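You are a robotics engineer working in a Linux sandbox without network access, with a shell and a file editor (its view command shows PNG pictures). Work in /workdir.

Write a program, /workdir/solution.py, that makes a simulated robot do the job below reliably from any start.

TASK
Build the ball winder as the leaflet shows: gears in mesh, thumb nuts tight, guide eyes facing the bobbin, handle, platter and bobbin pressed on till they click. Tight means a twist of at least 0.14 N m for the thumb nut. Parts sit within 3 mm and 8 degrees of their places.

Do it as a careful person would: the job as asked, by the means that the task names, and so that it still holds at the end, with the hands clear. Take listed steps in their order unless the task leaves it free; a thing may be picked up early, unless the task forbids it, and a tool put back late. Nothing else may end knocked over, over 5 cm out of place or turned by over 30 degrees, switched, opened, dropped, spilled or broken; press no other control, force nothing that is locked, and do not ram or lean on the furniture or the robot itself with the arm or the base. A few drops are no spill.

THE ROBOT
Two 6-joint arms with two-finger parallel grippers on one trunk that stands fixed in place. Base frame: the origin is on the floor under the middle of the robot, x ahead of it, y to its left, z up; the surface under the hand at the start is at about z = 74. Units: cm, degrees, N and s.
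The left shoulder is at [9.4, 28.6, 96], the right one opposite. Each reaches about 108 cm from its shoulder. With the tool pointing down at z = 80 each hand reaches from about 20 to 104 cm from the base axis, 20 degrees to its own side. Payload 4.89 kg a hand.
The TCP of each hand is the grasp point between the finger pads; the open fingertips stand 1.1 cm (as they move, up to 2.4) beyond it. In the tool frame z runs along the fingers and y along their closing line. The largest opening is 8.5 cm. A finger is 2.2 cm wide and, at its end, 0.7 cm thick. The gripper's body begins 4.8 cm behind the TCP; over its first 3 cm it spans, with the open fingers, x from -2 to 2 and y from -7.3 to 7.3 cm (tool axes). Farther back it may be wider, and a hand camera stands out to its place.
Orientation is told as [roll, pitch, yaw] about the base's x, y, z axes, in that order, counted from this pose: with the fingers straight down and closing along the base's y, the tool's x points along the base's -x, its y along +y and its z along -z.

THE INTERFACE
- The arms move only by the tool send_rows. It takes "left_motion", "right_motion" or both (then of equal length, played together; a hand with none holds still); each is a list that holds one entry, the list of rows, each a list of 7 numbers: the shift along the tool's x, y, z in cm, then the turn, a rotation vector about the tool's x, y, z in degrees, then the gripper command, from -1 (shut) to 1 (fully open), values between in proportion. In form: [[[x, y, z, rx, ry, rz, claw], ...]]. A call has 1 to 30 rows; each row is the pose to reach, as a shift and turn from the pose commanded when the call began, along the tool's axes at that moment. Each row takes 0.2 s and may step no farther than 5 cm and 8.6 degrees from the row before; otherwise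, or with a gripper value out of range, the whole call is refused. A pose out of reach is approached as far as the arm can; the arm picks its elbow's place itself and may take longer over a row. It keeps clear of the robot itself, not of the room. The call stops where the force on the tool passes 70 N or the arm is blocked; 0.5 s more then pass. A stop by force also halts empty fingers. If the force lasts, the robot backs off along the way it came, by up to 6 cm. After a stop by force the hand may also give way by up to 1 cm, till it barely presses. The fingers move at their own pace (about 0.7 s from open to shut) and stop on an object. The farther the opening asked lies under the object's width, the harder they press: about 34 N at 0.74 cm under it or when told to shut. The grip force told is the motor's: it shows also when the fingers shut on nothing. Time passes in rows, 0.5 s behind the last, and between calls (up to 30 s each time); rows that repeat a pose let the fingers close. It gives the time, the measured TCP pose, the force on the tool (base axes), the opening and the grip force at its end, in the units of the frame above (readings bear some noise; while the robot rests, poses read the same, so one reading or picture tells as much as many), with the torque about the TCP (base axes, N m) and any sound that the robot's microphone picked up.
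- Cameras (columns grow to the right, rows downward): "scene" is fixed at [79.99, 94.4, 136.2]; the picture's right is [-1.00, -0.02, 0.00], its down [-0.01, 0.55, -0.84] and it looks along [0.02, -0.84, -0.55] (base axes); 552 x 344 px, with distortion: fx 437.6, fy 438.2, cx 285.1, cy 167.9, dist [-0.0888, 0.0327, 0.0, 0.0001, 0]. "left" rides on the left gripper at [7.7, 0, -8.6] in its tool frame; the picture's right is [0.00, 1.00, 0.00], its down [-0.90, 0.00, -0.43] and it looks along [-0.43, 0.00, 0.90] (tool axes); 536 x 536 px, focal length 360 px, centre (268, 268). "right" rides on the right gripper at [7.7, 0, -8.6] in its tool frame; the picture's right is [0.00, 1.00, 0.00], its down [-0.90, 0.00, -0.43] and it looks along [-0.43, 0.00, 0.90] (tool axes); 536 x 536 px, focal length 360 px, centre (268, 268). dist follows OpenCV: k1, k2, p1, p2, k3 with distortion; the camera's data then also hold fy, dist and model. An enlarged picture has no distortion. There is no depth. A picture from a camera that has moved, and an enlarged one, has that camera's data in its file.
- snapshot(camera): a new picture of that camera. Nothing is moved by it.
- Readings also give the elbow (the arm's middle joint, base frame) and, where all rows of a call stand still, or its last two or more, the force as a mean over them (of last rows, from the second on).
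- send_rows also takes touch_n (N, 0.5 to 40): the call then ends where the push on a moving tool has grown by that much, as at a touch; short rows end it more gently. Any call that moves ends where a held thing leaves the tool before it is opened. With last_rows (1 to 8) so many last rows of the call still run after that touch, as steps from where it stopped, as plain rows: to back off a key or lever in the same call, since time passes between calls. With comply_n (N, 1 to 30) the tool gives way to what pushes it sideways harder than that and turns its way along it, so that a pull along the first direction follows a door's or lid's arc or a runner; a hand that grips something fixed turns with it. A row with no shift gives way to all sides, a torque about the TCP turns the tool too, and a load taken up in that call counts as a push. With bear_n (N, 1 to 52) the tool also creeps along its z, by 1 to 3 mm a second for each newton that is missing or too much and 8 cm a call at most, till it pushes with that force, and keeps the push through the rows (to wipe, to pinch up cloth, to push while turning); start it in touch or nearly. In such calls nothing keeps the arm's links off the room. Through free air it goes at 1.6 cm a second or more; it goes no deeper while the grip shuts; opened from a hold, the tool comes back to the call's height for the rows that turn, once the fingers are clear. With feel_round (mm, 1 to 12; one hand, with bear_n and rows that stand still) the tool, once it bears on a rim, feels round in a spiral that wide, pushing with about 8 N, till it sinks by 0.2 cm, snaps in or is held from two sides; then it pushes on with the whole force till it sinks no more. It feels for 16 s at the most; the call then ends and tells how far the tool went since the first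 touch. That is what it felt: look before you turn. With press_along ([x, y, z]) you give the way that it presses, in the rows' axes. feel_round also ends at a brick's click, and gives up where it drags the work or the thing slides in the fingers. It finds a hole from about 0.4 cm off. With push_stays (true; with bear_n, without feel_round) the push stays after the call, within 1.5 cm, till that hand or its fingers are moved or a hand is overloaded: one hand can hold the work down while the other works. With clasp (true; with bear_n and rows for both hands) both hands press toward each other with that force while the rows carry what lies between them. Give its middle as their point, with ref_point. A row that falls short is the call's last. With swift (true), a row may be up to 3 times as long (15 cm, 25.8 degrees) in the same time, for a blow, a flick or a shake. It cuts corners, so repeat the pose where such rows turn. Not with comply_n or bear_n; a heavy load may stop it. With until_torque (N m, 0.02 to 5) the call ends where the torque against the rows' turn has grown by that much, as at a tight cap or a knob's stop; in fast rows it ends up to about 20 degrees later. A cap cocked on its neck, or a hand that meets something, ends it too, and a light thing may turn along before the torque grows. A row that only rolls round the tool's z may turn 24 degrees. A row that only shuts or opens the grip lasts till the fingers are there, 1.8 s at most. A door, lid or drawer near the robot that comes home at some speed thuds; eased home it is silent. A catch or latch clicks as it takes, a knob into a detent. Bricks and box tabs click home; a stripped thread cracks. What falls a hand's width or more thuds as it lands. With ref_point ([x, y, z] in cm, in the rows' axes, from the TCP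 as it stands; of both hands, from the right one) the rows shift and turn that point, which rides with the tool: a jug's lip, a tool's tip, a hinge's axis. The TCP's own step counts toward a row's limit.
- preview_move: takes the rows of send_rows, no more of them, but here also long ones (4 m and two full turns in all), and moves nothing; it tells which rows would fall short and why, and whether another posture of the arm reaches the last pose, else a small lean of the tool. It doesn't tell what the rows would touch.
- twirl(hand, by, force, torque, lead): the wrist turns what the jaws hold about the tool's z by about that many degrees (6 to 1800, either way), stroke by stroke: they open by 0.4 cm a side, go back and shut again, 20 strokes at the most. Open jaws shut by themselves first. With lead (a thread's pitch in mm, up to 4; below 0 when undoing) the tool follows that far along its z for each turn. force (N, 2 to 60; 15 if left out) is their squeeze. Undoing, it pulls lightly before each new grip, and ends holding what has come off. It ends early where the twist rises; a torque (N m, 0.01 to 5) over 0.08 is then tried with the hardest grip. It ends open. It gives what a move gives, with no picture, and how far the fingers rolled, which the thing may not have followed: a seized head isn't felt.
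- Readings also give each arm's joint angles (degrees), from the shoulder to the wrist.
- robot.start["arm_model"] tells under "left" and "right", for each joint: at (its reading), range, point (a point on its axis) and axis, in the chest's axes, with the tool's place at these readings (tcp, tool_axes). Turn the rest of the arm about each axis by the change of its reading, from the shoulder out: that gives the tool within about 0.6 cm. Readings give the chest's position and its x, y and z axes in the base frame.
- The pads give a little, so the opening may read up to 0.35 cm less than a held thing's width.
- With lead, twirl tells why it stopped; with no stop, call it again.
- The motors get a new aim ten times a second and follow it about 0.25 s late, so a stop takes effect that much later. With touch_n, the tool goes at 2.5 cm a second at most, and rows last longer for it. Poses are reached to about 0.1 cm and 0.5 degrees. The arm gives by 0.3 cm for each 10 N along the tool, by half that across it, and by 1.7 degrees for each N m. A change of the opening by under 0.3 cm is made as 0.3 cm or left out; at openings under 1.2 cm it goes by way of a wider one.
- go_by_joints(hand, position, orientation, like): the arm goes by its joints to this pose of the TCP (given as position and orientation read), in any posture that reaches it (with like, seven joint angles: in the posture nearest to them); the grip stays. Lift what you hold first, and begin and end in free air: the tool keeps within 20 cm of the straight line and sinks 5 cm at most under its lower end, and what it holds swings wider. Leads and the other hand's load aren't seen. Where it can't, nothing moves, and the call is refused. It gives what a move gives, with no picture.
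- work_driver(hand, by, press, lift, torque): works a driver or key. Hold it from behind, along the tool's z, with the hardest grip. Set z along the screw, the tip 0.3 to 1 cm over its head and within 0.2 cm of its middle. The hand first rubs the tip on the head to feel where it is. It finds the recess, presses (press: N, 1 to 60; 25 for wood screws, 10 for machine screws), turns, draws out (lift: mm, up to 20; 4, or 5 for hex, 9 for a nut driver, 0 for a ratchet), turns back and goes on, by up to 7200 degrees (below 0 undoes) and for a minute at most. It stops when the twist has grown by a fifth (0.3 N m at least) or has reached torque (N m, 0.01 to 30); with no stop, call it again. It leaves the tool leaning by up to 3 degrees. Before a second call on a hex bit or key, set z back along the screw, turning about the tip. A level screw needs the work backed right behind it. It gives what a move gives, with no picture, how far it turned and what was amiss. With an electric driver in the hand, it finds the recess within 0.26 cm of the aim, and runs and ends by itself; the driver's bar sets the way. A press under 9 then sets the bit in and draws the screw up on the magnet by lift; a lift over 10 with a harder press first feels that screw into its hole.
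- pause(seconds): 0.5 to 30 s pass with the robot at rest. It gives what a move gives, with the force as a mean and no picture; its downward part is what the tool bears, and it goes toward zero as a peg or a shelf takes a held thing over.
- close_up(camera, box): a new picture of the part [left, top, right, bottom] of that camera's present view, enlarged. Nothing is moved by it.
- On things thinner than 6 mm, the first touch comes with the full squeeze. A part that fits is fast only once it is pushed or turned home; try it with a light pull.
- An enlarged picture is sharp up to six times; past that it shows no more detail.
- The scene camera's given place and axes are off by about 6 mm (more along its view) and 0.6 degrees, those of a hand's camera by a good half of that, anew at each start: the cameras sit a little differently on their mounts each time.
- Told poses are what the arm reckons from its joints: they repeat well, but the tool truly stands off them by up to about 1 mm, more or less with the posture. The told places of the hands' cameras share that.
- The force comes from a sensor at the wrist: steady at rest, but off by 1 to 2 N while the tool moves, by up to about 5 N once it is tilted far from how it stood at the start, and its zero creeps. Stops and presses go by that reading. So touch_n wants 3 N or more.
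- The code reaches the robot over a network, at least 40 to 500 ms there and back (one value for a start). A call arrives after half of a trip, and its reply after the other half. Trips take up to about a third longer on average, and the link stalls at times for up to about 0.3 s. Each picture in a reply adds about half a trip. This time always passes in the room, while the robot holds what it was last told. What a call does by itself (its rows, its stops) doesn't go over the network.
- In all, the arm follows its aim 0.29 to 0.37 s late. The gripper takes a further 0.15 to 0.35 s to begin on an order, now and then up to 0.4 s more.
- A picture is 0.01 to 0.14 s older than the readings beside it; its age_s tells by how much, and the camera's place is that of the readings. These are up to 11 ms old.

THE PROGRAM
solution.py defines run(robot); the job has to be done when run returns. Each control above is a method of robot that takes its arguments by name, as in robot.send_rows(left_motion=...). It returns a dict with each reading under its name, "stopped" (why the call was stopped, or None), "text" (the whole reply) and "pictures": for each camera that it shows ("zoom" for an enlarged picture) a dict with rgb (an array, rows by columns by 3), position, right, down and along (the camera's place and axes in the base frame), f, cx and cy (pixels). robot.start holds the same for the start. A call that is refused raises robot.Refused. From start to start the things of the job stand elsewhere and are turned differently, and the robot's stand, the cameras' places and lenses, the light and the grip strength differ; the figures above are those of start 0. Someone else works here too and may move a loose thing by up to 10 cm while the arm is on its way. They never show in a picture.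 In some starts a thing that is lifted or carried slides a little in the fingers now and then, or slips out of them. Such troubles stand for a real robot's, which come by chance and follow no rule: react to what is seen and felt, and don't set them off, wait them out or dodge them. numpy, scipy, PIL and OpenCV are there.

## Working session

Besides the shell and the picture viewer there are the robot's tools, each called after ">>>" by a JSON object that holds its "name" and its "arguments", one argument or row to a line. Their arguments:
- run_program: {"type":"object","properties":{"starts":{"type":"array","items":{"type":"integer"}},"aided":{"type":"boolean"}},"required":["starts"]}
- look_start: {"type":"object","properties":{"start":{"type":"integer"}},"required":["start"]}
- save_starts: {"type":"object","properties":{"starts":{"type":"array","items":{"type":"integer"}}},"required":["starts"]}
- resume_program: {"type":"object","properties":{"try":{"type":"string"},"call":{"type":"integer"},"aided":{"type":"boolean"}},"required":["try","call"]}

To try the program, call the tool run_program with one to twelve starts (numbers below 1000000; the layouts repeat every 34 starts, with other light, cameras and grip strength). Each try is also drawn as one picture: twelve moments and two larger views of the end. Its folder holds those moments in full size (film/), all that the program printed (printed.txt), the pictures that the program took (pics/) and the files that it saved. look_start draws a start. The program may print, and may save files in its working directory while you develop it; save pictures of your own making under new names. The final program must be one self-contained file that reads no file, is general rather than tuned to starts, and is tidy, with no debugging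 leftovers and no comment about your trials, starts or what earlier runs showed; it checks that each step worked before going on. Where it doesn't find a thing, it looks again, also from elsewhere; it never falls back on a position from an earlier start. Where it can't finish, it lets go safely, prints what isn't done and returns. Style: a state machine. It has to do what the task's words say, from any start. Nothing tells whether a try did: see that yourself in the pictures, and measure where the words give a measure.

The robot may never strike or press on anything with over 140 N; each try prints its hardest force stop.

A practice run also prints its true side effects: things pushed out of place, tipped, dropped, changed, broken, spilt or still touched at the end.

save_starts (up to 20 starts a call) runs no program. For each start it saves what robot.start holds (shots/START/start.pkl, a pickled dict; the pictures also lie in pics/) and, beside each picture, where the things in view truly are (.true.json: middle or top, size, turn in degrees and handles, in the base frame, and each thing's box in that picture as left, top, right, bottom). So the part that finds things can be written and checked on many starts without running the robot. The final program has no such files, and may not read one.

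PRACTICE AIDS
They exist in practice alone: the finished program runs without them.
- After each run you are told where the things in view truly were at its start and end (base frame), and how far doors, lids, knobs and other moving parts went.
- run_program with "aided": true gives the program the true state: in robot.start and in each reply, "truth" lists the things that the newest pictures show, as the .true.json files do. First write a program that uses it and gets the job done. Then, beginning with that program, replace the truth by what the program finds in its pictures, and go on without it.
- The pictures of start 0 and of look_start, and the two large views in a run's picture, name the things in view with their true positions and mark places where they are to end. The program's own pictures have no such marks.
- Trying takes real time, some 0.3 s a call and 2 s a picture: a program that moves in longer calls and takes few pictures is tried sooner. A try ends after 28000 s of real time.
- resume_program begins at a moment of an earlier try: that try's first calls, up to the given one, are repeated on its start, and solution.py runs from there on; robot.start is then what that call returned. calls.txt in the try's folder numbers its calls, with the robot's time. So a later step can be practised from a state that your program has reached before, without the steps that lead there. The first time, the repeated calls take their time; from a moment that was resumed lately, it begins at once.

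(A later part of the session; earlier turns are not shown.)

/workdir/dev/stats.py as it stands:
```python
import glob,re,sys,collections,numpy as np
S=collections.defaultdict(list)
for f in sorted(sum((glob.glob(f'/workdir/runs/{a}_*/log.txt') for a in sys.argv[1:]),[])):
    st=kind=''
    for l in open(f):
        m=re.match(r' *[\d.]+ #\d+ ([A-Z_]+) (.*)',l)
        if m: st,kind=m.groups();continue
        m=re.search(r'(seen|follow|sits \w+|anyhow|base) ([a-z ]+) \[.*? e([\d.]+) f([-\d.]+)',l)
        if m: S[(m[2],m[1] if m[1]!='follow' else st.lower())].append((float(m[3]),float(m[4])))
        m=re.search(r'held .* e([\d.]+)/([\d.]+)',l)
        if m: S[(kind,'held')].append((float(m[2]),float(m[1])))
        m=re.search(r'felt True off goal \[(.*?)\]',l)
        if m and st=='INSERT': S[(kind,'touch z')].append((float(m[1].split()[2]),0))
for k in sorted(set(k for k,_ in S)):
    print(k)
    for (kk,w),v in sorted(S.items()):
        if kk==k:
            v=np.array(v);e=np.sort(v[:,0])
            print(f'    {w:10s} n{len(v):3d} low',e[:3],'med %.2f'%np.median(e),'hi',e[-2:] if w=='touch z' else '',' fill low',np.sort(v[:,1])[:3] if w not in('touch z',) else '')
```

```bash
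cd /workdir && cat dev/build.sh && dev/build.sh final && wc -l solution.py && python3 -m py_compile solution.py && grep -n "open(\|pickle\|import " solution.py | head -30
```

```text
#!/bin/sh
# build.sh [final | dev [extra.py]]
cd /workdir; cat src/[a-f]_*.py > solution.py
[ "$1" = final ] || cat dev/wrap.py $2 >> solution.py
python3 -c "import ast;ast.parse(open('/workdir/solution.py').read())" && wc -l solution.py
1873 solution.py
1873 solution.py
7:import copy
8:import enum
9:import itertools
10:from dataclasses import dataclass, field
12:import cv2
13:import numpy as np
14:from scipy import ndimage
15:from scipy.optimize import least_squares
16:from scipy.spatial.transform import Rotation
```

```bash
cd /workdir && python3 dev/stats.py 025 2>&1 | tail -40; ls runs | tail -15
```

```text
    sits True  n 12 low [0.92 0.93 0.93] med 0.97 hi   fill low [0.84 0.85 0.87]
    touch z    n 12 low [0.02 0.02 0.03] med 0.04 hi [1.37 1.38]  fill low 
spindle pinion
    approach   n 12 low [0.88 0.9  0.92] med 0.93 hi   fill low [0.9  0.9  0.91]
    grasp      n 12 low [0.94 0.95 0.96] med 0.97 hi   fill low [0.94 0.95 0.95]
    held       n 12 low [0.98 0.98 0.98] med 0.99 hi   fill low [0.98 0.98 0.98]
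    seen       n 13 low [0.88 0.89 0.91] med 0.95 hi   fill low [0.84 0.86 0.86]
    sits True  n 12 low [0.96 0.97 0.97] med 0.97 hi   fill low [0.93 0.94 0.94]
    touch z    n 12 low [-0.06 -0.05 -0.05] med -0.03 hi [1.14 2.99]  fill low 
tall yarn guide
    approach   n 12 low [0.91 0.93 0.93] med 0.95 hi   fill low [0.65 0.67 0.67]
    grasp      n 12 low [0.95 0.97 0.97] med 0.98 hi   fill low [0.68 0.69 0.69]
    held       n 12 low [0.97 0.99 0.99] med 1.00 hi   fill low [0.97 0.99 0.99]
    seen       n 13 low [0.82 0.84 0.85] med 0.90 hi   fill low [0.69 0.71 0.71]
    sits True  n 12 low [0.87 0.9  0.9 ] med 0.93 hi   fill low [0.89 0.9  0.92]
    touch z    n 12 low [0.03 0.08 0.09] med 0.10 hi [0.17 0.18]  fill low 
thrust collar
    anyhow     n  2 low [0.89 0.92] med 0.91 hi   fill low [0.8  0.81]
    approach   n 37 low [0.15 0.51 0.54] med 0.87 hi   fill low [0.  0.8 0.8]
    grasp      n 36 low [0.74 0.77 0.79] med 0.92 hi   fill low [0.86 0.87 0.87]
    held       n 36 low [0.99 0.99 0.99] med 1.00 hi   fill low [0.99 0.99 0.99]
    seen       n 36 low [0.7  0.73 0.73] med 0.88 hi   fill low [0.75 0.77 0.77]
    sits True  n 36 low [0.83 0.83 0.83] med 0.86 hi   fill low [0.79 0.79 0.79]
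    touch z    n 36 low [-0.03 -0.03 -0.02] med 0.03 hi [2.42 3.8 ]  fill low 
thumb nut
    approach   n 24 low [0.7  0.7  0.71] med 0.84 hi   fill low [0.66 0.67 0.67]
    grasp      n 24 low [0.82 0.84 0.87] med 0.89 hi   fill low [0.63 0.63 0.64]
    held       n 24 low [0.92 0.93 0.95] med 0.96 hi   fill low [0.34 0.47 0.64]
    seen       n 26 low [0.76 0.79 0.8 ] med 0.85 hi   fill low [0.69 0.69 0.69]
    sits True  n 24 low [0.85 0.89 0.89] med 0.92 hi   fill low [0.78 0.78 0.78]
    touch z    n 24 low [0.64 0.66 0.67] med 0.69 hi [0.72 0.72]  fill low 
winder base
    base       n313 low [0.88 0.93 0.94] med 0.99 hi   fill low [0.75 0.8  0.83]
winder bobbin
    approach   n 12 low [0.95 0.97 0.97] med 0.98 hi   fill low [0.95 0.95 0.95]
    grasp      n 12 low [0.99 0.99 0.99] med 1.00 hi   fill low [0.93 0.93 0.94]
    held       n 12 low [0.97 0.99 1.  ] med 1.00 hi   fill low [0.97 0.99 1.  ]
    seen       n 13 low [0.96 0.97 0.97] med 0.99 hi   fill low [0.92 0.92 0.92]
    sits True  n 12 low [0.99 0.99 0.99] med 1.00 hi   fill low [0.95 0.95 0.96]
    touch z    n 12 low [0.07 0.1  0.11] med 0.11 hi [0.13 0.15]  fill low 
024_start207
024_start311
024_start323
025_start324
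025_start325
025_start326
025_start327
025_start328
025_start329
025_start330
025_start331
025_start332
025_start333
025_start334
025_start335
```

```bash
cd /workdir && sed -n 1,520p solution.py
```

```text
"""Builds the ball winder in the leaflet's order, with one arm and its hand camera.

The camera is first calibrated on the winder's base. Parts are found by colour and measured by
fitting their outlines: where they lie, in the fingers, and once more on their seats.
Units are cm, degrees, N and N m. A part's origin is the middle of its foot, its z points up.
"""
import copy
import enum
import itertools
from dataclasses import dataclass, field

import cv2
import numpy as np
from scipy import ndimage
from scipy.optimize import least_squares
from scipy.spatial.transform import Rotation

# --------------------------------------------------------------------------------------------
# Geometry
# --------------------------------------------------------------------------------------------

UP = np.array([0.0, 0.0, 1.0])


def turn(x=0.0, y=0.0, z=0.0):
    """The matrix of a rotation vector given in degrees."""
    return cv2.Rodrigues(np.radians([float(x), float(y), float(z)]))[0]


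def wrap(angle, period=360.0):
    return (angle + period / 2) % period - period / 2


def norm(vector):
    return np.linalg.norm(vector, axis=-1)


def bearing(vector):
    return np.degrees(np.arctan2(vector[1], vector[0]))


def ramp(value, zero, one):
    return np.clip((value - zero) / (one - zero), 0.0, 1.0)


class Pose:
    """A rigid placement; calling it takes points from its own frame to the outer one."""

    def __init__(self, position=(0.0, 0.0, 0.0), rotation=None):
        self.p = np.array(position, float)
        self.R = np.eye(3) if rotation is None else rotation

    def __call__(self, points):
        return np.asarray(points, float) @ self.R.T + self.p

    def __matmul__(self, other):
        return Pose(self(other.p), self.R @ other.R)

    def inverse(self):
        return Pose(-self.p @ self.R, self.R.T)

    def shifted(self, by):
        return Pose(self.p + by, self.R)

    def spun(self, angle):
        return Pose(self.p, self.R @ turn(z=angle))

    @property
    def axis(self):
        return self.R[:, 2]

    @property
    def heading(self):
        return bearing(self.R[:, 0])

    @property
    def lean(self):
        return np.degrees(np.arccos(np.clip(self.R[2, 2], -1.0, 1.0)))


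def circle(radius, z, count=32):
    angles = np.arange(count) * 2 * np.pi / count
    return np.c_[radius * np.cos(angles), radius * np.sin(angles), np.full(count, z)]


def square(side, z):
    return circle(side / np.sqrt(2), z, 4) @ turn(z=45).T


def box(*axes):
    return np.array(list(itertools.product(*axes)), float)


def slab(length, width, low, high):
    return box((-length / 2, length / 2), (-width / 2, width / 2), (low, high))


def lathe(*profile):
    """A convex turned piece from its (radius, height) pairs."""
    return np.vstack([circle(radius, z) for radius, z in profile])


def toothed_disc(teeth):
    pitch = 0.15 * teeth
    tooth = np.vstack([box((pitch - 0.4, pitch), (-0.2, 0.2), (0.25, 0.75)),
                       box((pitch + 0.26,), (-0.09, 0.09), (0.25, 0.75)),
                       box((pitch - 0.4, pitch + 0.13), (-0.04, 0.04), (0.0, 1.0))])
    disc = lathe((pitch - 0.34, 0.0), (pitch - 0.33, 1.0))
    return [disc] + [tooth @ turn(z=360 * i / teeth).T for i in range(teeth)]


# --------------------------------------------------------------------------------------------
# The kit
# --------------------------------------------------------------------------------------------

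@dataclass(eq=False)
class Kind:
    """The shape of a sort of part, and how it is handled."""
    name: str
    colour: str
    pieces: list                                # convex pieces that show in its colour
    rims: list = field(default_factory=list)    # edges on its ends: (loop, +1 top / -1 foot)
    tenon: list = field(default_factory=list)   # pieces hidden while it stands in a socket
    metal: list = field(default_factory=list)   # bright fittings, not part of the outline
    width: float = 0.0      # between the pads
    neck: tuple = (0, 0)    # the heights between which the pads may lie
    entry: float = 0.0      # how far above its seat it meets its axle, pin or socket
    proud: float = 0.3      # how far above its seat it may stop at a light touch
    settles: float = 0.0    # the lean from which it drops back on its foot
    period: float = 0.0     # the spin after which it sits the same again (0: any spin will do)
    teeth: int = 0
    clicks: bool = False

    def __post_init__(self):
        self.solid = self.pieces + self.tenon + self.metal
        points = np.vstack(self.pieces)
        self.radius = norm(points[:, :2]).max()
        self.height = points[:, 2].max()
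        self.middle = UP * (points[:, 2].min() + self.height) / 2
        self.size = max(2 * self.radius, self.height)


BORE, MOUTH = 0.455, 0.515     # a bore's radius, and that of the chamfer at its foot
CRANK_PIN = np.array([-3.3, 0.0, 1.0])
EYE_RADIUS, EYE_RISE = 0.72, 0.95
TENON = 1.6


def yarn_guide(name, top, neck):
    return Kind(name, "brown", [slab(1.45, 1.45, TENON, top)], rims=[(square(1.42, top), 1)],
                tenon=[slab(1.0, 1.0, 0.0, TENON)], metal=[slab(0.4, 1.7, top, top + 1.8)],
                width=1.5, neck=(neck, top), entry=TENON, period=180)


COLLAR = Kind("thrust collar", "gold", [lathe((1.04, 0), (1.09, 0.05), (1.09, 0.75), (1.04, 0.8))],
              rims=[(circle(BORE, 0.8), 1), (circle(MOUTH, 0), -1)],
              width=2.15, neck=(0.15, 0.8), entry=4.0, settles=45)
PINION = Kind("spindle pinion", "red",
              toothed_disc(12) + [lathe((1.0, 1.0), (1.0, 4.15), (0.95, 4.2)),
                                  lathe((0.6, 4.2), (0.6, 4.95), (0.48, 5.2))],
              rims=[(circle(0.48, 5.2), 1)],
              width=2.0, neck=(1.7, 4.2), entry=3.2, settles=25, period=30, teeth=12)
IDLER = Kind("idler gear", "gold", toothed_disc(18) + [lathe((1.3, 1.0), (1.3, 2.2))],
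             rims=[(circle(BORE, 2.2), 1), (circle(MOUTH, 0), -1)],
             width=2.6, neck=(1.15, 2.2), entry=3.2, settles=55, period=20, teeth=18)
CRANK = Kind("crank gear", "blue", toothed_disc(32) + [lathe((1.3, 1.0), (1.3, 2.2))],
             rims=[(circle(BORE, 2.2), 1), (circle(MOUTH, 0), -1)],
             metal=[lathe((0.3, 0), (0.3, 1.4)) + CRANK_PIN],
             width=2.6, neck=(1.12, 2.2), entry=3.2, settles=55, period=360, teeth=32)
NUT = Kind("thumb nut", "pale",
           [lathe((0.9, 0), (0.9, 0.35)), lathe((1.26, 0.38), (1.26, 1.3), (1.19, 1.4))],
           rims=[(circle(BORE, 1.4), 1), (circle(1.19, 1.4), 1),
                 (circle(MOUTH, 0), -1), (circle(0.9, 0), -1)],
           width=2.6, neck=(0.35, 1.3), entry=0.95, proud=0.85, settles=40)
PLATTER = Kind("bobbin platter", "pale",
               [lathe((3.6, 0), (3.6, 0.4)), lathe((1.3, 0.4), (1.3, 2.55), (1.12, 2.9))],
               rims=[(circle(1.12, 2.9), 1), (circle(0.62, 0), -1)],
               width=2.6, neck=(0.7, 2.55), entry=1.0, proud=0.5, settles=55, clicks=True)
HANDLE = Kind("crank handle", "brown",
              [lathe((0.7, 0), (0.7, 1.6)),
               lathe((0.7, 1.6), (0.9, 2.6), (0.9, 4.7), (0.7, 5.25), (0.3, 5.4))],
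              width=1.8, neck=(2.7, 4.7), entry=1.4, proud=0.7, settles=2, clicks=True)
BOBBIN = Kind("winder bobbin", "green", [lathe((1.97, 0), (1.6, 7.4), (1.42, 7.95), (0.6, 8.2))],
              width=3.5, neck=(4.3, 7.4), entry=2.6, proud=0.9, settles=8, clicks=True)
TALL_GUIDE = yarn_guide("tall yarn guide", 10.4, 6.6)
SHORT_GUIDE = yarn_guide("short yarn guide", 6.4, 3.7)

BASE_TOP = 2.8
AXLES = {"crank": -7.82, "idler": -0.26, "spindle": 4.30}
SOCKETS = {"tall": (12.2, 3.4), "short": (12.2, -3.4)}
BASE = Kind("winder base", "wood",
            [np.vstack([slab(29, 13, 0.8, BASE_TOP - 0.1), slab(28.8, 12.8, 0.8, BASE_TOP)])],
            metal=[lathe((0.4, 0), (0.4, 4.0)) + (x, 0, BASE_TOP) for x in AXLES.values()])
BLOCK = Kind("guide block", "wood", [slab(12, 4.8, 0, 2.0)])
MAT = Kind("project board", "grey", [slab(96, 36, -0.6, 0)])
LEAFLET = Kind("room kept for the leaflet", "pale",
               [box((-36, 36), (17, 45), (0, 12)), box((-36, 36), (21, 45), (0, 27))])
MAT_LEVEL = 74.6    # a first guess, measured anew in the calibration


@dataclass(eq=False)
class Step:
    """A part and its seat in the frame of the base (the handle's seat rides on the crank)."""
    kind: Kind
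    where: str
    seat: Pose


STEPS = [
    *(Step(COLLAR, f"the {name} axle", Pose((x, 0, BASE_TOP))) for name, x in AXLES.items()),
    Step(PINION, "the spindle axle", Pose((AXLES["spindle"], 0, 3.6))),
    Step(IDLER, "the idler axle", Pose((AXLES["idler"], 0, 3.6))),
    Step(CRANK, "the crank axle", Pose((AXLES["crank"], 0, 3.6))),
    Step(NUT, "the crank axle", Pose((AXLES["crank"], 0, 5.87))),
    Step(NUT, "the idler axle", Pose((AXLES["idler"], 0, 5.87))),
    Step(PLATTER, "the pinion", Pose((AXLES["spindle"], 0, 7.8))),
    Step(HANDLE, "the crank pin", Pose(CRANK_PIN)),
    Step(BOBBIN, "the platter", Pose((AXLES["spindle"], 0, 8.3))),
    Step(TALL_GUIDE, "its socket", Pose((*SOCKETS["tall"], BASE_TOP - TENON))),
    Step(SHORT_GUIDE, "its socket", Pose((*SOCKETS["short"], BASE_TOP - TENON))),
]
MESHES_WITH = {IDLER: PINION, CRANK: IDLER}


@dataclass(eq=False)
class Thing:
    """A part as it was seen."""
    kind: Kind
    pose: Pose
    sunk: bool = False      # its tenon is in a socket
    edges: float = 0.0      # the share of its outline that lay on edges of the pictures
    fill: float = 0.0       # how much more of its colour lay inside the outline than round it

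    @property
    def shown(self):
        return self.kind.pieces + ([] if self.sunk else self.kind.tenon)

    @property
    def middle(self):
        return self.pose(self.kind.middle)

    @property
    def score(self):
        return self.edges + 0.5 * self.fill

    @property
    def sure(self):
        return self.edges > np.clip(0.88 - 0.5 * self.fill, 0.5, 0.78)

    def at(self, pose):
        return Thing(self.kind, pose, self.sunk)


# --------------------------------------------------------------------------------------------
# Seeing
# --------------------------------------------------------------------------------------------

HUES = {"wood": (20, 48), "gold": (27, 68), "blue": (190, 240), "red": (-25, 12),
        "green": (105, 170), "brown": (10, 27.5)}
NEUTRAL = (1.0, 1.0, 1.0)
UNKNOWN = 0.35      # the colour evidence of a place that is out of sight

# How freely a fit may shift a thing along x, y, z (cm) and turn it about them (degrees).
ON_SUPPORT = np.array([1.0, 1.0, 1e-3, 1e-2, 1e-2, 10.0])
ON_AXLE = np.array([0.05, 0.05, 0.5, 0.5, 0.5, 10.0])
SPINNING = np.array([1e-3, 1e-3, 1e-3, 1e-2, 1e-2, 10.0])
IN_FINGERS = np.array([0.1, 0.1, 0.25, 0.5, 2.0, 10.0])
ANYHOW = np.array([1.0, 1.0, 1.0, 15.0, 15.0, 15.0])


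def paint(canvas, points, value=1):
    """Fills the convex hull of some pixel positions."""
    hull = cv2.convexHull(np.round(np.clip(points, -3e4, 3e4) * 16).astype(np.int32))
    cv2.fillConvexPoly(canvas, hull, float(value), shift=4)


def sample(image, pixels, outside=0.0):
    """An image's values at a list or a table of pixel positions."""
    table = np.asarray(pixels, np.float32)
    values = cv2.remap(image, table if table.ndim == 3 else table[None], None, cv2.INTER_LINEAR,
                       borderMode=cv2.BORDER_CONSTANT, borderValue=outside)
    return values if table.ndim == 3 else values[0]


def grown(mask, pixels):
    size = 2 * int(np.ceil(pixels)) + 1
    return cv2.dilate(mask, cv2.getStructuringElement(cv2.MORPH_ELLIPSE, (size, size)))


class View:
    """A picture, its camera, and the evidence for each part colour in it."""

    def __init__(self, picture, tint=NEUTRAL, correction=None):
        self.rgb = picture["rgb"].astype(np.float32)
        self.shape = self.rgb.shape[:2]
        u, _, vt = np.linalg.svd(np.array([picture[k] for k in ("right", "down", "along")]).T)
        self.told = Pose(picture["position"], u @ vt)
        self.camera = self.told @ (correction or Pose())
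        self.focal = np.array([picture["f"], picture.get("fy") or picture["f"]])
        self.centre = np.array([picture["cx"], picture["cy"]]) - 0.5
        self.distortion = picture.get("dist")
        self.blocked = np.zeros(self.shape, np.float32)
        self.tool = None
        self.balance(tint)

    def balance(self, tint):
        """Makes the mat's colour neutral."""
        smooth = cv2.GaussianBlur(self.rgb, (0, 0), 0.8) / np.float32(tint)
        hue, self.saturation, self.value = cv2.split(cv2.cvtColor(smooth, cv2.COLOR_RGB2HSV))
        self.hue = (hue + 60) % 360 - 60
        self.cache = {}

    def project(self, points):
        local = (np.asarray(points) - self.camera.p) @ self.camera.R
        flat = local[..., :2] / np.maximum(local[..., 2:], 0.5)
        if self.distortion is not None:
            r2 = np.minimum((flat ** 2).sum(-1, keepdims=True), 2.0)
            flat = flat * (1 + self.distortion[0] * r2 + self.distortion[1] * r2 ** 2)
        return self.centre + self.focal * flat

    def ray(self, pixel):
        direction = self.camera.R @ np.append((pixel - self.centre) / self.focal, 1.0)
        return direction / norm(direction)

    def at_height(self, pixel, z):
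        ray = self.ray(pixel)
        return self.camera.p + ray * (z - self.camera.p[2]) / min(ray[2], -0.02)

    def scale(self, point):
        """Pixels per cm at a point."""
        return self.focal[0] / max((point - self.camera.p) @ self.camera.axis, 3.0)

    def sees(self, points):
        return sample(self.blocked, self.project(points), 1.0) < 0.01

    def silhouette(self, pieces, pose):
        mask = np.zeros(self.shape, np.float32)
        for piece in pieces:
            paint(mask, self.project(pose(piece)))
        return mask

    def behind(self, things):
        """The same view with some things marked as blocking it."""
        view = copy.copy(self)
        view.cache = {}
        for thing in things:
            hidden = grown(self.silhouette(thing.kind.solid, thing.pose), 3)
            view.blocked = np.maximum(view.blocked, hidden)
        return view

    def evidence(self, kind):
        """For each pixel, from 0 to 1, how much it looks like that kind of part."""
        key = kind if kind.colour == "pale" else kind.colour
        if key not in self.cache:
            self.cache[key] = np.where(self.blocked > 0, UNKNOWN,
                                       self.likeness(kind)).astype(np.float32)
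        return self.cache[key]

    def likeness(self, kind):
        hue, saturation, value = self.hue, self.saturation, self.value
        if kind.colour == "pale":
            brighter = ramp(value / self.surround(value, 2.6 * kind.size, 35), 1.05, 1.25)
            on_colour = ramp(self.surround(saturation, 2.6 * kind.size, 65), 0.25, 0.35)
            return ramp(saturation, 0.32, 0.2) * np.maximum(brighter, on_colour)
        if kind.colour == "grey":
            return ramp(saturation, 0.4, 0.3) * ramp(value / self.surround(value, 9, 85), 0.85, 0.7)
        low, high = HUES[kind.colour]
        like = ramp(hue, low - 2, low + 2) * ramp(hue, high + 2, high - 2)
        like *= ramp(saturation, 0.2, 0.33) * ramp(value, 12, 30)
        if kind.colour == "gold":
            like *= ramp(saturation + 0.03 * (hue - 32), 0.62, 0.78)
        return like

    def surround(self, channel, span, percentile):
        """A channel's level in a neighbourhood some cm wide."""
        ahead = self.at_height(self.centre - (0, 0.15 * self.focal[1]), MAT_LEVEL + 3)
        cell = np.clip(span * self.scale(ahead) / 15, 2, 40)
        small = cv2.resize(channel, None, fx=1 / cell, fy=1 / cell, interpolation=cv2.INTER_AREA)
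        hidden = cv2.resize(self.blocked, small.shape[::-1], interpolation=cv2.INTER_AREA) > 0.2
        nearest = ndimage.distance_transform_edt(hidden, return_indices=True)[1]
        level = ndimage.percentile_filter(small[tuple(nearest)], percentile, 15)
        return cv2.resize(level, self.shape[::-1]) + 1e-3


def along_loop(view, loop, spacing):
    """Evenly spaced points on a closed line, with its normals in the picture."""
    pixels = view.project(loop)
    sides = np.roll(pixels, -1, 0) - pixels
    lengths = norm(sides) + 1e-9
    ends = np.cumsum(lengths)
    marks = np.arange(spacing / 2, ends[-1], spacing)
    side = np.searchsorted(ends, marks)
    rest = ((ends[side] - marks) / lengths[side])[:, None]
    points = loop[side] * rest + np.roll(loop, -1, 0)[side] * (1 - rest)
    return points, np.c_[sides[side, 1], -sides[side, 0]] / lengths[side, None]


def outline(view, thing):
    """A thing's visible edge points, their outward normals, and which lie on its silhouette."""
    scale = view.scale(thing.middle)
    spacing = max(2.0, min(thing.kind.size, 8.0) * scale / 70)
    runs = []
    for piece in map(thing.pose, thing.shown):
        hull = cv2.convexHull(view.project(piece).astype(np.float32), returnPoints=False)
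        runs.append(along_loop(view, piece[hull[:, 0]], spacing))
    count = sum(len(points) for points, _ in runs)
    for loop, side in thing.kind.rims:
        sight = view.camera.p - thing.pose(loop[0])
        if side * thing.pose.axis @ sight > 0.25 * norm(sight) and norm(loop[0, :2]) * scale > 6:
            runs.append(along_loop(view, thing.pose(loop), 0.7 * spacing))
    points, normals = (np.vstack(column) for column in zip(*runs))
    outer = np.arange(len(points)) < count
    if not len(points):
        return points, normals, outer
    pixels = view.project(points)
    keep = ~outer | (sample(view.silhouette(thing.shown, thing.pose), pixels + 2 * normals) < 0.3)
    keep &= sample(view.silhouette(thing.kind.metal, thing.pose), pixels) < 0.3
    for side in (-2.5, 2.5):
        keep &= sample(view.blocked, pixels + side * normals, 1.0) < 0.01
    return points[keep], normals[keep], outer[keep]


def match_edges(view, thing, reach):
    """For each outline point, the offset in pixels of the likeliest edge (nan where none is)."""
    points, normals, outer = outline(view, thing)
    if not len(points):
        return points, normals, np.zeros(0)
    steps = np.arange(-np.ceil(reach) - 3, np.ceil(reach) + 3.1, 0.5)
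    pixels = view.project(points)[:, None] + steps[:, None] * normals[:, None]
    aside = (normals[:, ::-1] * (1, -1))[:, None]
    profile = sum(sample(view.rgb, pixels + k * aside) for k in (-1, 0, 1)) / 3
    slope = ndimage.gaussian_filter1d(profile, 1.5, axis=1, order=1)
    grey = slope.mean(2)
    strength = np.sqrt(grey ** 2 + 9 * ((slope - grey[..., None]) ** 2).mean(2))
    strength *= ndimage.maximum_filter1d(sample(view.blocked, pixels, 1.0), 7, axis=1) < 0.01
    before, after = np.roll(strength, 1, 1), np.roll(strength, -1, 1)
    merit = np.sqrt(strength) * (strength >= np.maximum(before, after)) * (strength > 0.9)
    merit *= np.exp(-0.5 * (steps / reach) ** 2) * (abs(steps) <= reach)
    if thing.kind.colour != "pale":
        colour = sample(view.evidence(thing.kind), pixels)
        fall = np.roll(colour, 5, 1) - np.roll(colour, -5, 1)
        merit[outer] *= 0.4 + np.clip(fall[outer], -0.3, 1.0)
    best = np.arange(len(points)), merit.argmax(1)
    bend = np.minimum(before[best] - 2 * strength[best] + after[best], -1e-6)
    offsets = steps[best[1]] + 0.5 * np.clip((before[best] - after[best]) / (2 * bend), -1, 1)
    return points, normals, np.where(merit[best] > 0, offsets, np.nan)


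def judged(views, thing):
    """Scores how well a thing's outline and colour agree with the pictures."""
    hits, fills = [], []
    for view in views:
        scale = view.scale(thing.middle)
        offsets = match_edges(view, thing, max(2.5, 0.08 * scale))[2]
        inside = view.silhouette(thing.shown, thing.pose)
        around = (grown(inside, max(3, 0.3 * scale)) > inside) & (view.blocked == 0)
        inside = (inside > 0) & (view.blocked == 0)
        if len(offsets) >= 16 and inside.any() and around.any():
            colour = view.evidence(thing.kind)
            hits.append(abs(offsets) < max(0.9, 0.045 * scale))
            fills.append(colour[inside].mean() - colour[around].mean())
    if hits:
        thing.edges, thing.fill = np.concatenate(hits).mean(), np.mean(fills)
    return thing


def nudged(pose, pivot, frame, change):
    """A pose shifted along and turned about the axes of a frame."""
    rotation = turn(*(frame @ change[3:]))
    return Pose(pivot + frame @ change[:3] + rotation @ (pose.p - pivot), rotation @ pose.R)


def with_teeth_aligned(views, thing):
    """Spins a gear, by less than half a tooth, to where the pictures show its teeth."""
    teeth = thing.kind.teeth
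    ring = thing.pose(circle(0.15 * teeth + 0.12, 0.5, 16 * teeth))
    total = 0j
    for view in views:
        colour = sample(view.evidence(thing.kind), view.project(ring)).reshape(teeth, 16)
        whole = view.sees(ring).reshape(teeth, 16).all(1)
        total += (colour[whole] * np.exp(2j * np.pi * np.arange(16) / 16)).sum()
    return thing.at(thing.pose.spun(np.degrees(np.angle(total)) / teeth))


def fit(views, thing, freedom, frame=np.eye(3), reach=0.3):
    """Draws a thing's outline onto the edges of the pictures, and scores the result."""
    if thing.kind.teeth:
        thing = with_teeth_aligned(views, thing)
    first, pivot, change = thing.pose, thing.middle, np.zeros(6)
    for search in np.geomspace(reach, 0.07, 5):
        rows, gaps = [], []
        for view in views:
            scale = view.scale(pivot)
            points, normals, offsets = match_edges(view, thing, max(2.0, search * scale))
            found = ~np.isnan(offsets)
            points, normals = points[found], normals[found]
            motions = [*frame.T, *(np.radians(np.cross(axis, points - pivot)) for axis in frame.T)]
            pixels = view.project(points)
            rows.append(np.array([((view.project(points + 0.01 * motion) - pixels) * normals).sum(1)
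                                  for motion in motions]).T * 100 / scale)
            gaps.append(offsets[found] / scale)
        rows, gaps = np.vstack(rows), np.concatenate(gaps)
        if len(gaps) < 10:
            break
        step = np.zeros(6)
        for _ in range(4):
            weights = 4e4 / len(gaps) / (1 + ((gaps - rows @ step) / (0.4 * search)) ** 2)
            step = np.linalg.solve(rows.T * weights @ rows + np.diag(freedom ** -2.0),
                                   rows.T * weights @ gaps - change / freedom ** 2)
        change += step
        thing = thing.at(nudged(first, pivot, frame, change))
    return judged(views, thing)


class Window:
    """The colour evidence round a place, in which silhouettes are slid to their best match."""

    def __init__(self, view, evidence, kind, place, reach):
        self.view = view
        self.step = max(1.0, view.scale(place) * min(0.2, kind.size / 24))
```

```bash
cd /workdir && sed -n 521,1000p solution.py
```

```text
        half = (0.75 * kind.size + reach + 0.6) * view.scale(place) / self.step
        self.corner = view.project(place) - int(half) * self.step
        cells = np.arange(2 * int(half) + 1) * self.step
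        self.patch = sample(cv2.GaussianBlur(evidence, (0, 0), 0.4 * self.step),
                            np.dstack(np.meshgrid(cells, cells)) + self.corner, UNKNOWN)

    def match(self, thing):
        """The best contrast that the thing's silhouette finds, and the pixel of its middle."""
        pieces = [self.view.project(thing.pose(piece)) / self.step for piece in thing.shown]
        low = np.vstack(pieces).min(0) - 3
        size = np.ceil(np.vstack(pieces).max(0) + 4 - low).astype(int)
        inside = np.zeros(np.minimum(size[::-1], self.patch.shape), np.float32)
        for piece in pieces:
            paint(inside, piece - low)
        around = grown(inside, 2) - inside
        stencil = inside / max(inside.sum(), 1) - around / max(around.sum(), 1)
        _, contrast, _, at = cv2.minMaxLoc(cv2.matchTemplate(self.patch, stencil, cv2.TM_CCORR))
        return contrast, self.view.project(thing.middle) + self.corner + (at - low) * self.step


def with_eye_aligned(views, thing):
    """Spins a yarn guide by a quarter turn if need be, so that its eye looks along its x."""
    ring = circle(EYE_RADIUS, 0) @ turn(y=90).T + UP * (thing.kind.height + EYE_RISE)
    widths = [max(1.0, 0.1 * view.scale(thing.middle)) for view in views]
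    contrasts = [grown(view.value, width) + grown(-view.value, width)
                 for view, width in zip(views, widths)]

    def glint(pose):
        values = [sample(contrast, view.project(pose(ring)))[view.sees(pose(ring))]
                  for view, contrast in zip(views, contrasts)]
        return np.sqrt(np.concatenate(values + [[0.0]])).mean()

    thing.pose = max(thing.pose, thing.pose.spun(90), key=glint)
    return thing


def with_pin_aligned(views, thing):
    """Spins the crank gear by whole teeth to where the pictures show its pin."""
    tip = CRANK_PIN + np.vstack([circle(0.12, z, 6) for z in (1.1, 1.25, 1.4)])
    face = [circle(4.4, 1.0)]
    bare = [(1 - view.evidence(CRANK)) * view.silhouette(face, thing.pose) * (1 - view.blocked)
            for view in views]
    poses = [thing.pose.spun(360 * i / CRANK.teeth) for i in range(CRANK.teeth)]
    marks = [sum(sample(image, view.project(pose(tip))).mean() for view, image in zip(views, bare))
             for pose in poses]
    if max(marks) > 0.25:
        thing.pose = poses[int(np.argmax(marks))]
    return thing


def with_details(views, thing):
    if thing.kind.tenon:
        return with_eye_aligned(views, thing)
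    return with_pin_aligned(views, thing) if thing.kind is CRANK else thing


def track(view, thing, reach, spins=(0,)):
    """Finds a thing again near its place, at the same height and lean."""
    window = Window(view, view.evidence(thing.kind), thing.kind, thing.middle, reach)
    fits = [fit([view], thing, ON_SUPPORT)]
    for spin in spins:
        guess = thing.at(thing.pose.spun(spin))
        for _ in range(2):
            place = view.at_height(window.match(guess)[1], guess.middle[2])
            guess = guess.at(guess.pose.shifted(place - guess.middle))
        fits.append(fit([view], guess, ON_SUPPORT))
    return max(fits, key=lambda found: found.score)


def unexplained(view, kind, known):
    """A kind's colour evidence without the known things that have the same colour."""
    evidence = view.evidence(kind).copy()
    for thing in known:
        alike = thing.kind.colour == kind.colour
        pieces = thing.kind.solid if alike else thing.kind.metal if kind.colour == "pale" else []
        if pieces:
            evidence[grown(view.silhouette(pieces, thing.pose), 2) > 0] = 0.0
    return evidence


def patches(view, kind, evidence, z):
    """The places, at height z, of patches of a kind's colour that are about its size."""
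    mask = cv2.morphologyEx((evidence > 0.5).astype(np.uint8), cv2.MORPH_OPEN, np.ones((3, 3)))
    _, _, stats, centres = cv2.connectedComponentsWithStats(mask)
    least, most = 0.3 * kind.radius * min(2 * kind.radius, kind.height), 3 * kind.size ** 2
    for area, centre in zip(stats[1:, cv2.CC_STAT_AREA], centres[1:]):
        place = view.at_height(centre, z)
        if view.ray(centre)[2] < -0.3 and least < area / view.scale(place) ** 2 < most:
            yield place


def attitudes(kind, place):
    """A part with its middle at a place, in every way in which it may have come to rest."""
    for lean in range(0, 181, 15):
        count = max(1, round(24 * np.sin(np.radians(lean))))
        for heading in np.arange(count) * 360 / count:
            for spin in (0, 22, 45, 67) if kind.tenon and lean < 20 else (0,):
                rotation = turn(z=heading) @ turn(y=lean) @ turn(z=spin)
                yield Thing(kind, Pose(place - rotation @ kind.middle, rotation))


def crossing(views, pixels):
    """The point nearest to the rays through one pixel of each view, and their mean miss."""
    across = [np.eye(3) - np.outer(view.ray(pixel), view.ray(pixel))
              for view, pixel in zip(views, pixels)]
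    pulls = [matrix @ view.camera.p for matrix, view in zip(across, views)]
    point = np.linalg.lstsq(sum(across), sum(pulls), rcond=None)[0]
    return point, np.mean([norm(matrix @ point - pull) for matrix, pull in zip(across, pulls)])


def rests(thing, known):
    """Whether a part's lowest point is level with the top of a thing beneath it."""
    low = thing.pose(np.vstack(thing.kind.solid))[:, 2].min()
    return any(abs(low - other.pose.p[2] - other.kind.height) < 0.25
               and norm((thing.middle - other.middle)[:2]) < other.kind.radius for other in known)


def turned_over(thing):
    """The same part the other way up, with its widest piece in the same place."""
    points = np.vstack(thing.kind.pieces)
    waist = points[norm(points[:, :2]) > thing.kind.radius - 0.01, 2].mean()
    return thing.at(thing.pose @ Pose(2 * waist * UP, turn(x=180)))


def fit_anyhow(views, kind, place, known):
    """The pose of a part that may lie or lean in any way, from several views of its place.

    A part may look much the same either way up. A long one cannot stand on its head;
    for a disc, what it rests on decides.
    """
    windows = [Window(view, unexplained(view, kind, known), kind, place, 2.5) for view in views]
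    guesses = []
    for guess in attitudes(kind, place):
        for _ in range(2):
            contrasts, pixels = zip(*(window.match(guess) for window in windows))
            middle, miss = crossing(views, pixels)
            guess = guess.at(guess.pose.shifted(np.clip(middle - guess.middle, -5, 5)))
        guesses.append((np.mean(contrasts) - 0.3 * miss, guess))
    guesses.sort(key=lambda pair: -pair[0])
    varied = []
    for _, guess in guesses:
        if (len(varied) < 5 or guess.pose.lean < 1
                or all(guess.pose.axis @ other.pose.axis < 0.92 for other in varied)):
            varied.append(guess)
    fits = [fit(views, fit(views, guess, ANYHOW, reach=0.4), ANYHOW) for guess in varied[:15]]
    best = max(fits, key=lambda found: found.score)
    twin = fit(views, turned_over(best), ANYHOW)
    if kind.height > 2 * kind.radius:
        best = max(best, twin, key=lambda found: found.score - (found.pose.lean > 155))
    elif twin.score > best.score - 0.2:
        best = max(best, twin, key=lambda found:
                   found.score + 0.3 * rests(found, known) + 0.12 * (found.pose.lean < 60))
    return with_details(views, best)


def find_slab(views, kind, level, allowed=lambda middles: 1.0):
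    """Finds the base, the block or the mat in a plan of the table drawn from the pictures."""
    cell = 0.5
    xs, ys = np.meshgrid(np.arange(10, 150, cell), np.arange(-80, 90, cell))
    ground = np.dstack([xs, ys, np.full(xs.shape, level + kind.height)])
    seen = [view.sees(ground) for view in views]
    votes = sum(sample(view.evidence(kind), view.project(ground)) * mask
                for view, mask in zip(views, seen))
    plan = np.where(sum(seen) > 0, votes / np.maximum(sum(seen), 1), UNKNOWN).astype(np.float32)
    best, half, mask = Thing(kind, Pose()), int(kind.radius / cell) + 5, allowed(ground)
    for heading in range(0, 180, 2):
        inside = np.zeros((2 * half + 1,) * 2, np.float32)
        paint(inside, (kind.pieces[0] @ turn(z=heading).T)[:, :2] / cell + half)
        around = grown(inside, 3) - inside
        if kind is MAT:
            inside *= grown(around, 3)
        response = cv2.filter2D(plan, -1, inside / inside.sum() - around / around.sum())
        _, contrast, _, (column, row) = cv2.minMaxLoc(response * mask)
        if contrast > best.fill:
            pose = Pose((xs[row, column], ys[row, column], level), turn(z=heading))
            best = Thing(kind, pose, fill=contrast)
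    return best if best.fill > 0.3 else None


def covers(thing, points, margin=0.0):
    """Whether points lie over a slab."""
    extent = thing.kind.pieces[0].max(0)[:2] + margin
    return (abs(thing.pose.inverse()(points)[..., :2]) < extent).all(-1)


def with_sockets_aligned(views, base):
    """Turns the base end for end if its dark sockets show at the other end."""
    holes = np.vstack([circle(0.25, BASE_TOP, 8) + (x, y, 0) for x, y in SOCKETS.values()])

    def light(pose):
        values = [sample(view.value, view.project(pose(holes)))[view.sees(pose(holes))]
                  for view in views]
        return np.concatenate(values + [[255.0]]).mean()

    base.pose = min(base.pose, base.pose.spun(180), key=light)
    return base


def mat_tint(views, base):
    """The colour cast of the mat round the base."""
    band = base.pose(box(range(-19, 20), range(-11, 12), [0]))
    band = band[~covers(base, band, 2.5)]
    colours = [sample(view.rgb, view.project(band))[view.sees(band)] for view in views]
    colour = np.median(np.vstack(colours), axis=0) + 1.0
    return colour / colour.mean()


def calibrate(views, base):
    """The camera's true seat on the hand and the base's pose that explain all views together.

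    Returns the camera's correction, the base and the typical misfit in pixels.
    """
    def unpack(x):
        return Pose(x[:3], turn(*x[3:6])), base.at(base.pose.shifted(x[6:9]).spun(x[9]))

    def misfit(x):
        correction, placed = unpack(x)
        gaps = [x[:6] * 2.0]
        for view, (points, normals, targets) in zip(views, matches):
            view.camera = view.told @ correction
            gaps.append(((view.project(placed.pose(points)) - targets) * normals).sum(1))
        return np.concatenate(gaps)

    loose = np.array([1.0, 1.0, 1.0, 1.0, 1.0, 3.0])
    sights = [fit([view], fit([view], base, loose, reach=2.0), loose) for view in views]
    x = np.zeros(10)
    for _ in range(3):
        matches = []
        for view, sight in zip(views, sights):
            points, normals, offsets = match_edges(view, sight, 2.5)
            found = ~np.isnan(offsets)
            targets = view.project(points) + offsets[:, None] * normals
            matches.append((sight.pose.inverse()(points[found]), normals[found], targets[found]))
        x = least_squares(misfit, x, loss="soft_l1", f_scale=0.4).x
        sights = [unpack(x)[1]] * len(views)
    return (*unpack(x), np.median(abs(misfit(x))))


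# --------------------------------------------------------------------------------------------
# The arm
# --------------------------------------------------------------------------------------------

FINGERS_DOWN = np.diag([-1.0, 1.0, -1.0])
WIDE_OPEN, EMPTY, SHUT = 8.5, 0.6, 0.0
OPEN_BY, RELEASE_BY = 2.0, 1.0
PAD_HALF_WIDTH, PAD_LENGTH = 1.1, 3.75


class Trouble(Exception):
    """A step did not go as it should."""


class Dropped(Trouble):
    """The part is no longer between the fingers."""

    def __init__(self, thing):
        super().__init__("it slipped out of the fingers")
        self.thing = thing


def fingertip(opening):
    """How far the fingertips stand beyond the TCP."""
    return np.sqrt(5.75 ** 2 - (opening / 2 - 0.55) ** 2) - 3.3


def finger_boxes(opening):
    """The fingers, their links and the palm in the tool frame, as (x, y, z) ranges."""
    tip, inner = fingertip(opening), opening / 2
    half = [((-1.1, 1.1), (inner, inner + 0.75), (tip - PAD_LENGTH, tip)),
            ((-0.8, 0.8), (inner, inner + 1.5), (tip - PAD_LENGTH, tip - 0.5)),
            ((-1.4, 1.4), (inner, inner + 2.2), (tip - 5.5, tip - 3.6)),
            ((-2.0, 2.0), (inner - 0.1, inner + 3.4), (-7.8, tip - 4.6)),
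            ((-2.0, 2.0), (0.0, 6.3 + opening / 8.5), (-7.8, -4.8))]
    return half + [(x, (-y[1], -y[0]), z) for x, y, z in half]


def hand_points(opening):
    """A cloud of points that fills the gripper and its camera, in the tool frame."""
    bulk = [((-3.8, 3.8), (-4.5, 4.5), (-14.0, -7.8)), ((3.8, 10.2), (-2.3, 2.3), (-12.0, -7.6))]
    return np.vstack([box(*(np.linspace(low, high, 2 + int((high - low) / spacing))
                            for low, high in ranges))
                      for group, spacing in ((finger_boxes(opening), 0.9), (bulk, 1.6))
                      for ranges in group])


@dataclass(eq=False)
class Aim:
    """A pose of the tool with a level closing line: a yaw, then a tilt about that line."""
    p: np.ndarray
    yaw: float
    tilt: float = 0.0

    @property
    def pose(self):
        return Pose(self.p, turn(z=self.yaw) @ FINGERS_DOWN @ turn(y=self.tilt))

    @classmethod
    def bringing(cls, tool_point, place, yaw, tilt):
        """The aim that brings a point of the tool frame to a place."""
        return cls(place - cls(np.zeros(3), yaw, tilt).pose(tool_point), yaw, tilt)

    def shifted(self, by):
        return Aim(self.p + by, self.yaw, self.tilt)

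    def at_height(self, z):
        return self.shifted(UP * (z - self.p[2]))

    def way_to(self, goal, stride, swing=7.5):
        """Evenly spaced aims from here to a goal."""
        shift, yaw, tilt = goal.p - self.p, goal.yaw - self.yaw, goal.tilt - self.tilt
        count = int(max(1, np.ceil(norm(shift) / stride), np.ceil(np.hypot(yaw, tilt) / swing)))
        return [Aim(self.p + k * shift, self.yaw + k * yaw, self.tilt + k * tilt)
                for k in np.arange(1, count + 1) / count]


class Arm:
    """One arm with its gripper and its camera."""

    def __init__(self, robot, side):
        self.robot, self.side, self.reply = robot, side, robot.start
        model = robot.start["arm_model"][side]
        chest = Pose(robot.start["chest position"], np.array(robot.start["chest axes"], float).T)
        joints, across = chest(model["point"]), chest.R @ model["axis"][1]
        in_plane = joints - np.outer(joints @ across, across)
        self.root = joints[0]
        self.offset = (joints[6] - joints[0]) @ across
        self.upper_arm = norm(in_plane[3] - in_plane[1])
        self.forearm = norm(in_plane[4] - in_plane[3])
        beyond = (chest(model["tcp"]) - joints[5]) @ chest.R
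        self.wrist, self.hand = abs(beyond @ model["axis"][5]), abs(beyond @ model["axis"][6])
        self.home = Aim(self.root + (36.0, 6.0 * np.sign(self.root[1]), 12.0), 0.0)
        self.opening = WIDE_OPEN
        self.held = None    # the part between the fingers, in the tool frame
        self.clicked = False
        self.mounts = []
        self.correction, self.tint = Pose(), NEUTRAL
        self.take(robot.start)
        self.first_view = self.view_of(robot.start["pictures"][side])

    def reading(self, name):
        return self.reply[f"{self.side}_{name}"]

    @property
    def width(self):
        return self.reading("gripper_width")

    @property
    def measured(self):
        angles = Rotation.from_euler("xyz", self.reading("orientation"), degrees=True)
        return Pose(self.reading("position"), angles.as_matrix() @ FINGERS_DOWN)

    @property
    def carried(self):
        return self.held.at(self.measured @ self.held.pose)

    def unwound(self, aim):
        """The same aim with its yaw counted within the wrist's range."""
        ahead = self.plane(aim.pose)
        return Aim(aim.p, ahead + wrap(aim.yaw - ahead), aim.tilt)

    def plane(self, pose):
        """The bearing of the upright plane in which the arm bends."""
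        spoke = pose.p - self.hand * pose.axis - self.root
        return bearing(spoke) - np.degrees(np.arcsin(self.offset / max(norm(spoke[:2]), 15.0)))

    def posture(self, aim):
        """The reach to spare at an aim (below zero: out of reach), and the arm's joints there."""
        pose = aim.pose
        plane = self.plane(pose)
        ahead, across, _ = turn(z=plane).T
        link = np.cross(pose.axis, across)
        square_on = norm(link)
        link = link / max(square_on, 1e-6)
        outer = pose.p - self.hand * pose.axis
        middle = outer - self.wrist * link
        inner = middle - self.offset * across
        span = norm(inner - self.root)
        cosine = (self.upper_arm ** 2 + span ** 2 - self.forearm ** 2) / (2 * self.upper_arm * span)
        rise = np.arcsin((inner - self.root)[2] / span) + np.arccos(np.clip(cosine, -1, 1))
        elbow = self.root + self.upper_arm * (np.cos(rise) * ahead + np.sin(rise) * UP)
        roll = np.degrees(np.arccos(np.clip(-link @ pose.R[:, 0], -1, 1)))
        cramped = roll > 172 or abs(aim.yaw - plane) > 178 or span < 25 or square_on < 0.45
        joints = [outer, middle, inner, (3 * inner + elbow) / 4, (inner + elbow) / 2]
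        return -1.0 if cramped else self.upper_arm + self.forearm - span, np.array(joints)

    def take(self, reply, reached=None):
        """Notes a reply, and the pose from which the next rows will count."""
        self.reply = reply
        self.clicked |= any(sound in str(reply.get("heard")) for sound in ("snap", "click"))
        pose = self.measured
        if reached is not None and not reply["stopped"] and norm(pose.p - reached.p) < 0.4:
            error = Rotation.from_matrix(reached.pose.R.T @ pose.R).as_rotvec(degrees=True)
            self.commanded = Pose(0.7 * reached.p + 0.3 * pose.p,
                                  reached.pose.R @ turn(*(0.3 * error)))
            self.aim = reached
        else:
            yaw = bearing(pose.R[:, 1]) - 90
            tilt = np.degrees(np.arctan2(pose.R[2, 0], -pose.R[2, 2]))
            self.commanded, self.aim = pose, self.unwound(Aim(pose.p, yaw, tilt))

    def play(self, steps, reached, **options):
        """Sends rows of shifts and turns. Returns why they stopped short, or None.

        Fingers that lose their part are opened at once, for they may have shut on an axle.
        """
        held, width = self.held, self.width
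        rows = [[float(value) for value in (*step, self.opening / 4.25 - 1)] for step in steps]
        self.take(self.robot.send_rows(**{f"{self.side}_motion": [rows]}, **options), reached)
        if held and (self.width < 0.7 * min(width, held.kind.width)
                     or "left the tool" in str(self.reply["stopped"])):
            raise Dropped(self.release(held.kind.width + RELEASE_BY))
        return self.reply["stopped"]

    def send(self, aims, **options):
        """Runs through a list of aims. Returns why it stopped short, or None."""
        for first in range(0, len(aims), 30):
            batch = aims[first:first + 30]
            steps = [self.commanded.inverse() @ aim.pose for aim in batch]
            steps = [(*step.p, *Rotation.from_matrix(step.R).as_rotvec(degrees=True))
                     for step in steps]
            if self.play(steps, None if "bear_n" in options else batch[-1], **options):
                break
        return self.reply["stopped"]

    def move(self, goal, stride=3.5):
        """Goes straight to a goal through free air."""
        for _ in range(2):
            if stopped := self.send(self.aim.way_to(goal, stride) + [goal]):
                raise Trouble(stopped)
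            if self.aim is goal:
                return
        if norm(self.measured.p - goal.p) > 0.8:
            raise Trouble("the arm fell short of its goal")

    def feel_to(self, goal, force, stride=0.25):
        """Goes slowly toward a goal. Returns whether it touched something on the way."""
        return self.send(self.aim.way_to(goal, stride) + [goal], touch_n=force) is not None

    def pressing(self, force):
        """The options of a call that pushes straight down with a force."""
        return {"bear_n": force, "press_along": [float(v) for v in -UP @ self.commanded.R]}

    def press(self, force, seconds, **options):
        self.play(np.zeros((round(seconds * 5), 6)), None, **self.pressing(force), **options)

    def rise(self, height):
        """Goes straight up from wherever a push has left the tool."""
        self.play([(*(height * UP @ self.commanded.R), 0, 0, 0)] * 2, None)

    def grip(self, opening):
        self.opening = min(opening, WIDE_OPEN)
        self.play(np.zeros((2, 6)), self.aim)

    def release(self, opening):
        """Lets go. Returns the part at the place where it was last held."""
        thing, self.held = self.carried, None
        self.grip(opening)
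        return thing

    def twirl(self, **options):
        self.take(self.robot.twirl(hand=self.side, **options))
        self.opening = self.width
        return self.reply

    def look(self):
        return self.view_of(self.robot.snapshot(camera=self.side)["pictures"][self.side])

    def look_closely(self, thing):
        """An enlarged picture of a thing and its surroundings."""
        view = copy.copy(self.first_view)
        view.camera = self.measured @ self.mount @ self.correction
        pixels = view.project(thing.pose(np.vstack(thing.kind.solid)))
        side = int(np.clip(np.ptp(pixels, axis=0).max() + 3 * view.scale(thing.middle),
                           130, min(view.shape)))
        corner = (pixels.min(0) + pixels.max(0) - side) / 2
        left, top = map(int, np.clip(corner, 0, np.array(view.shape[::-1]) - side))
        reply = self.robot.close_up(camera=self.side, box=[left, top, left + side, top + side])
        return self.view_of(reply["pictures"]["zoom"])

    def view_of(self, picture):
```

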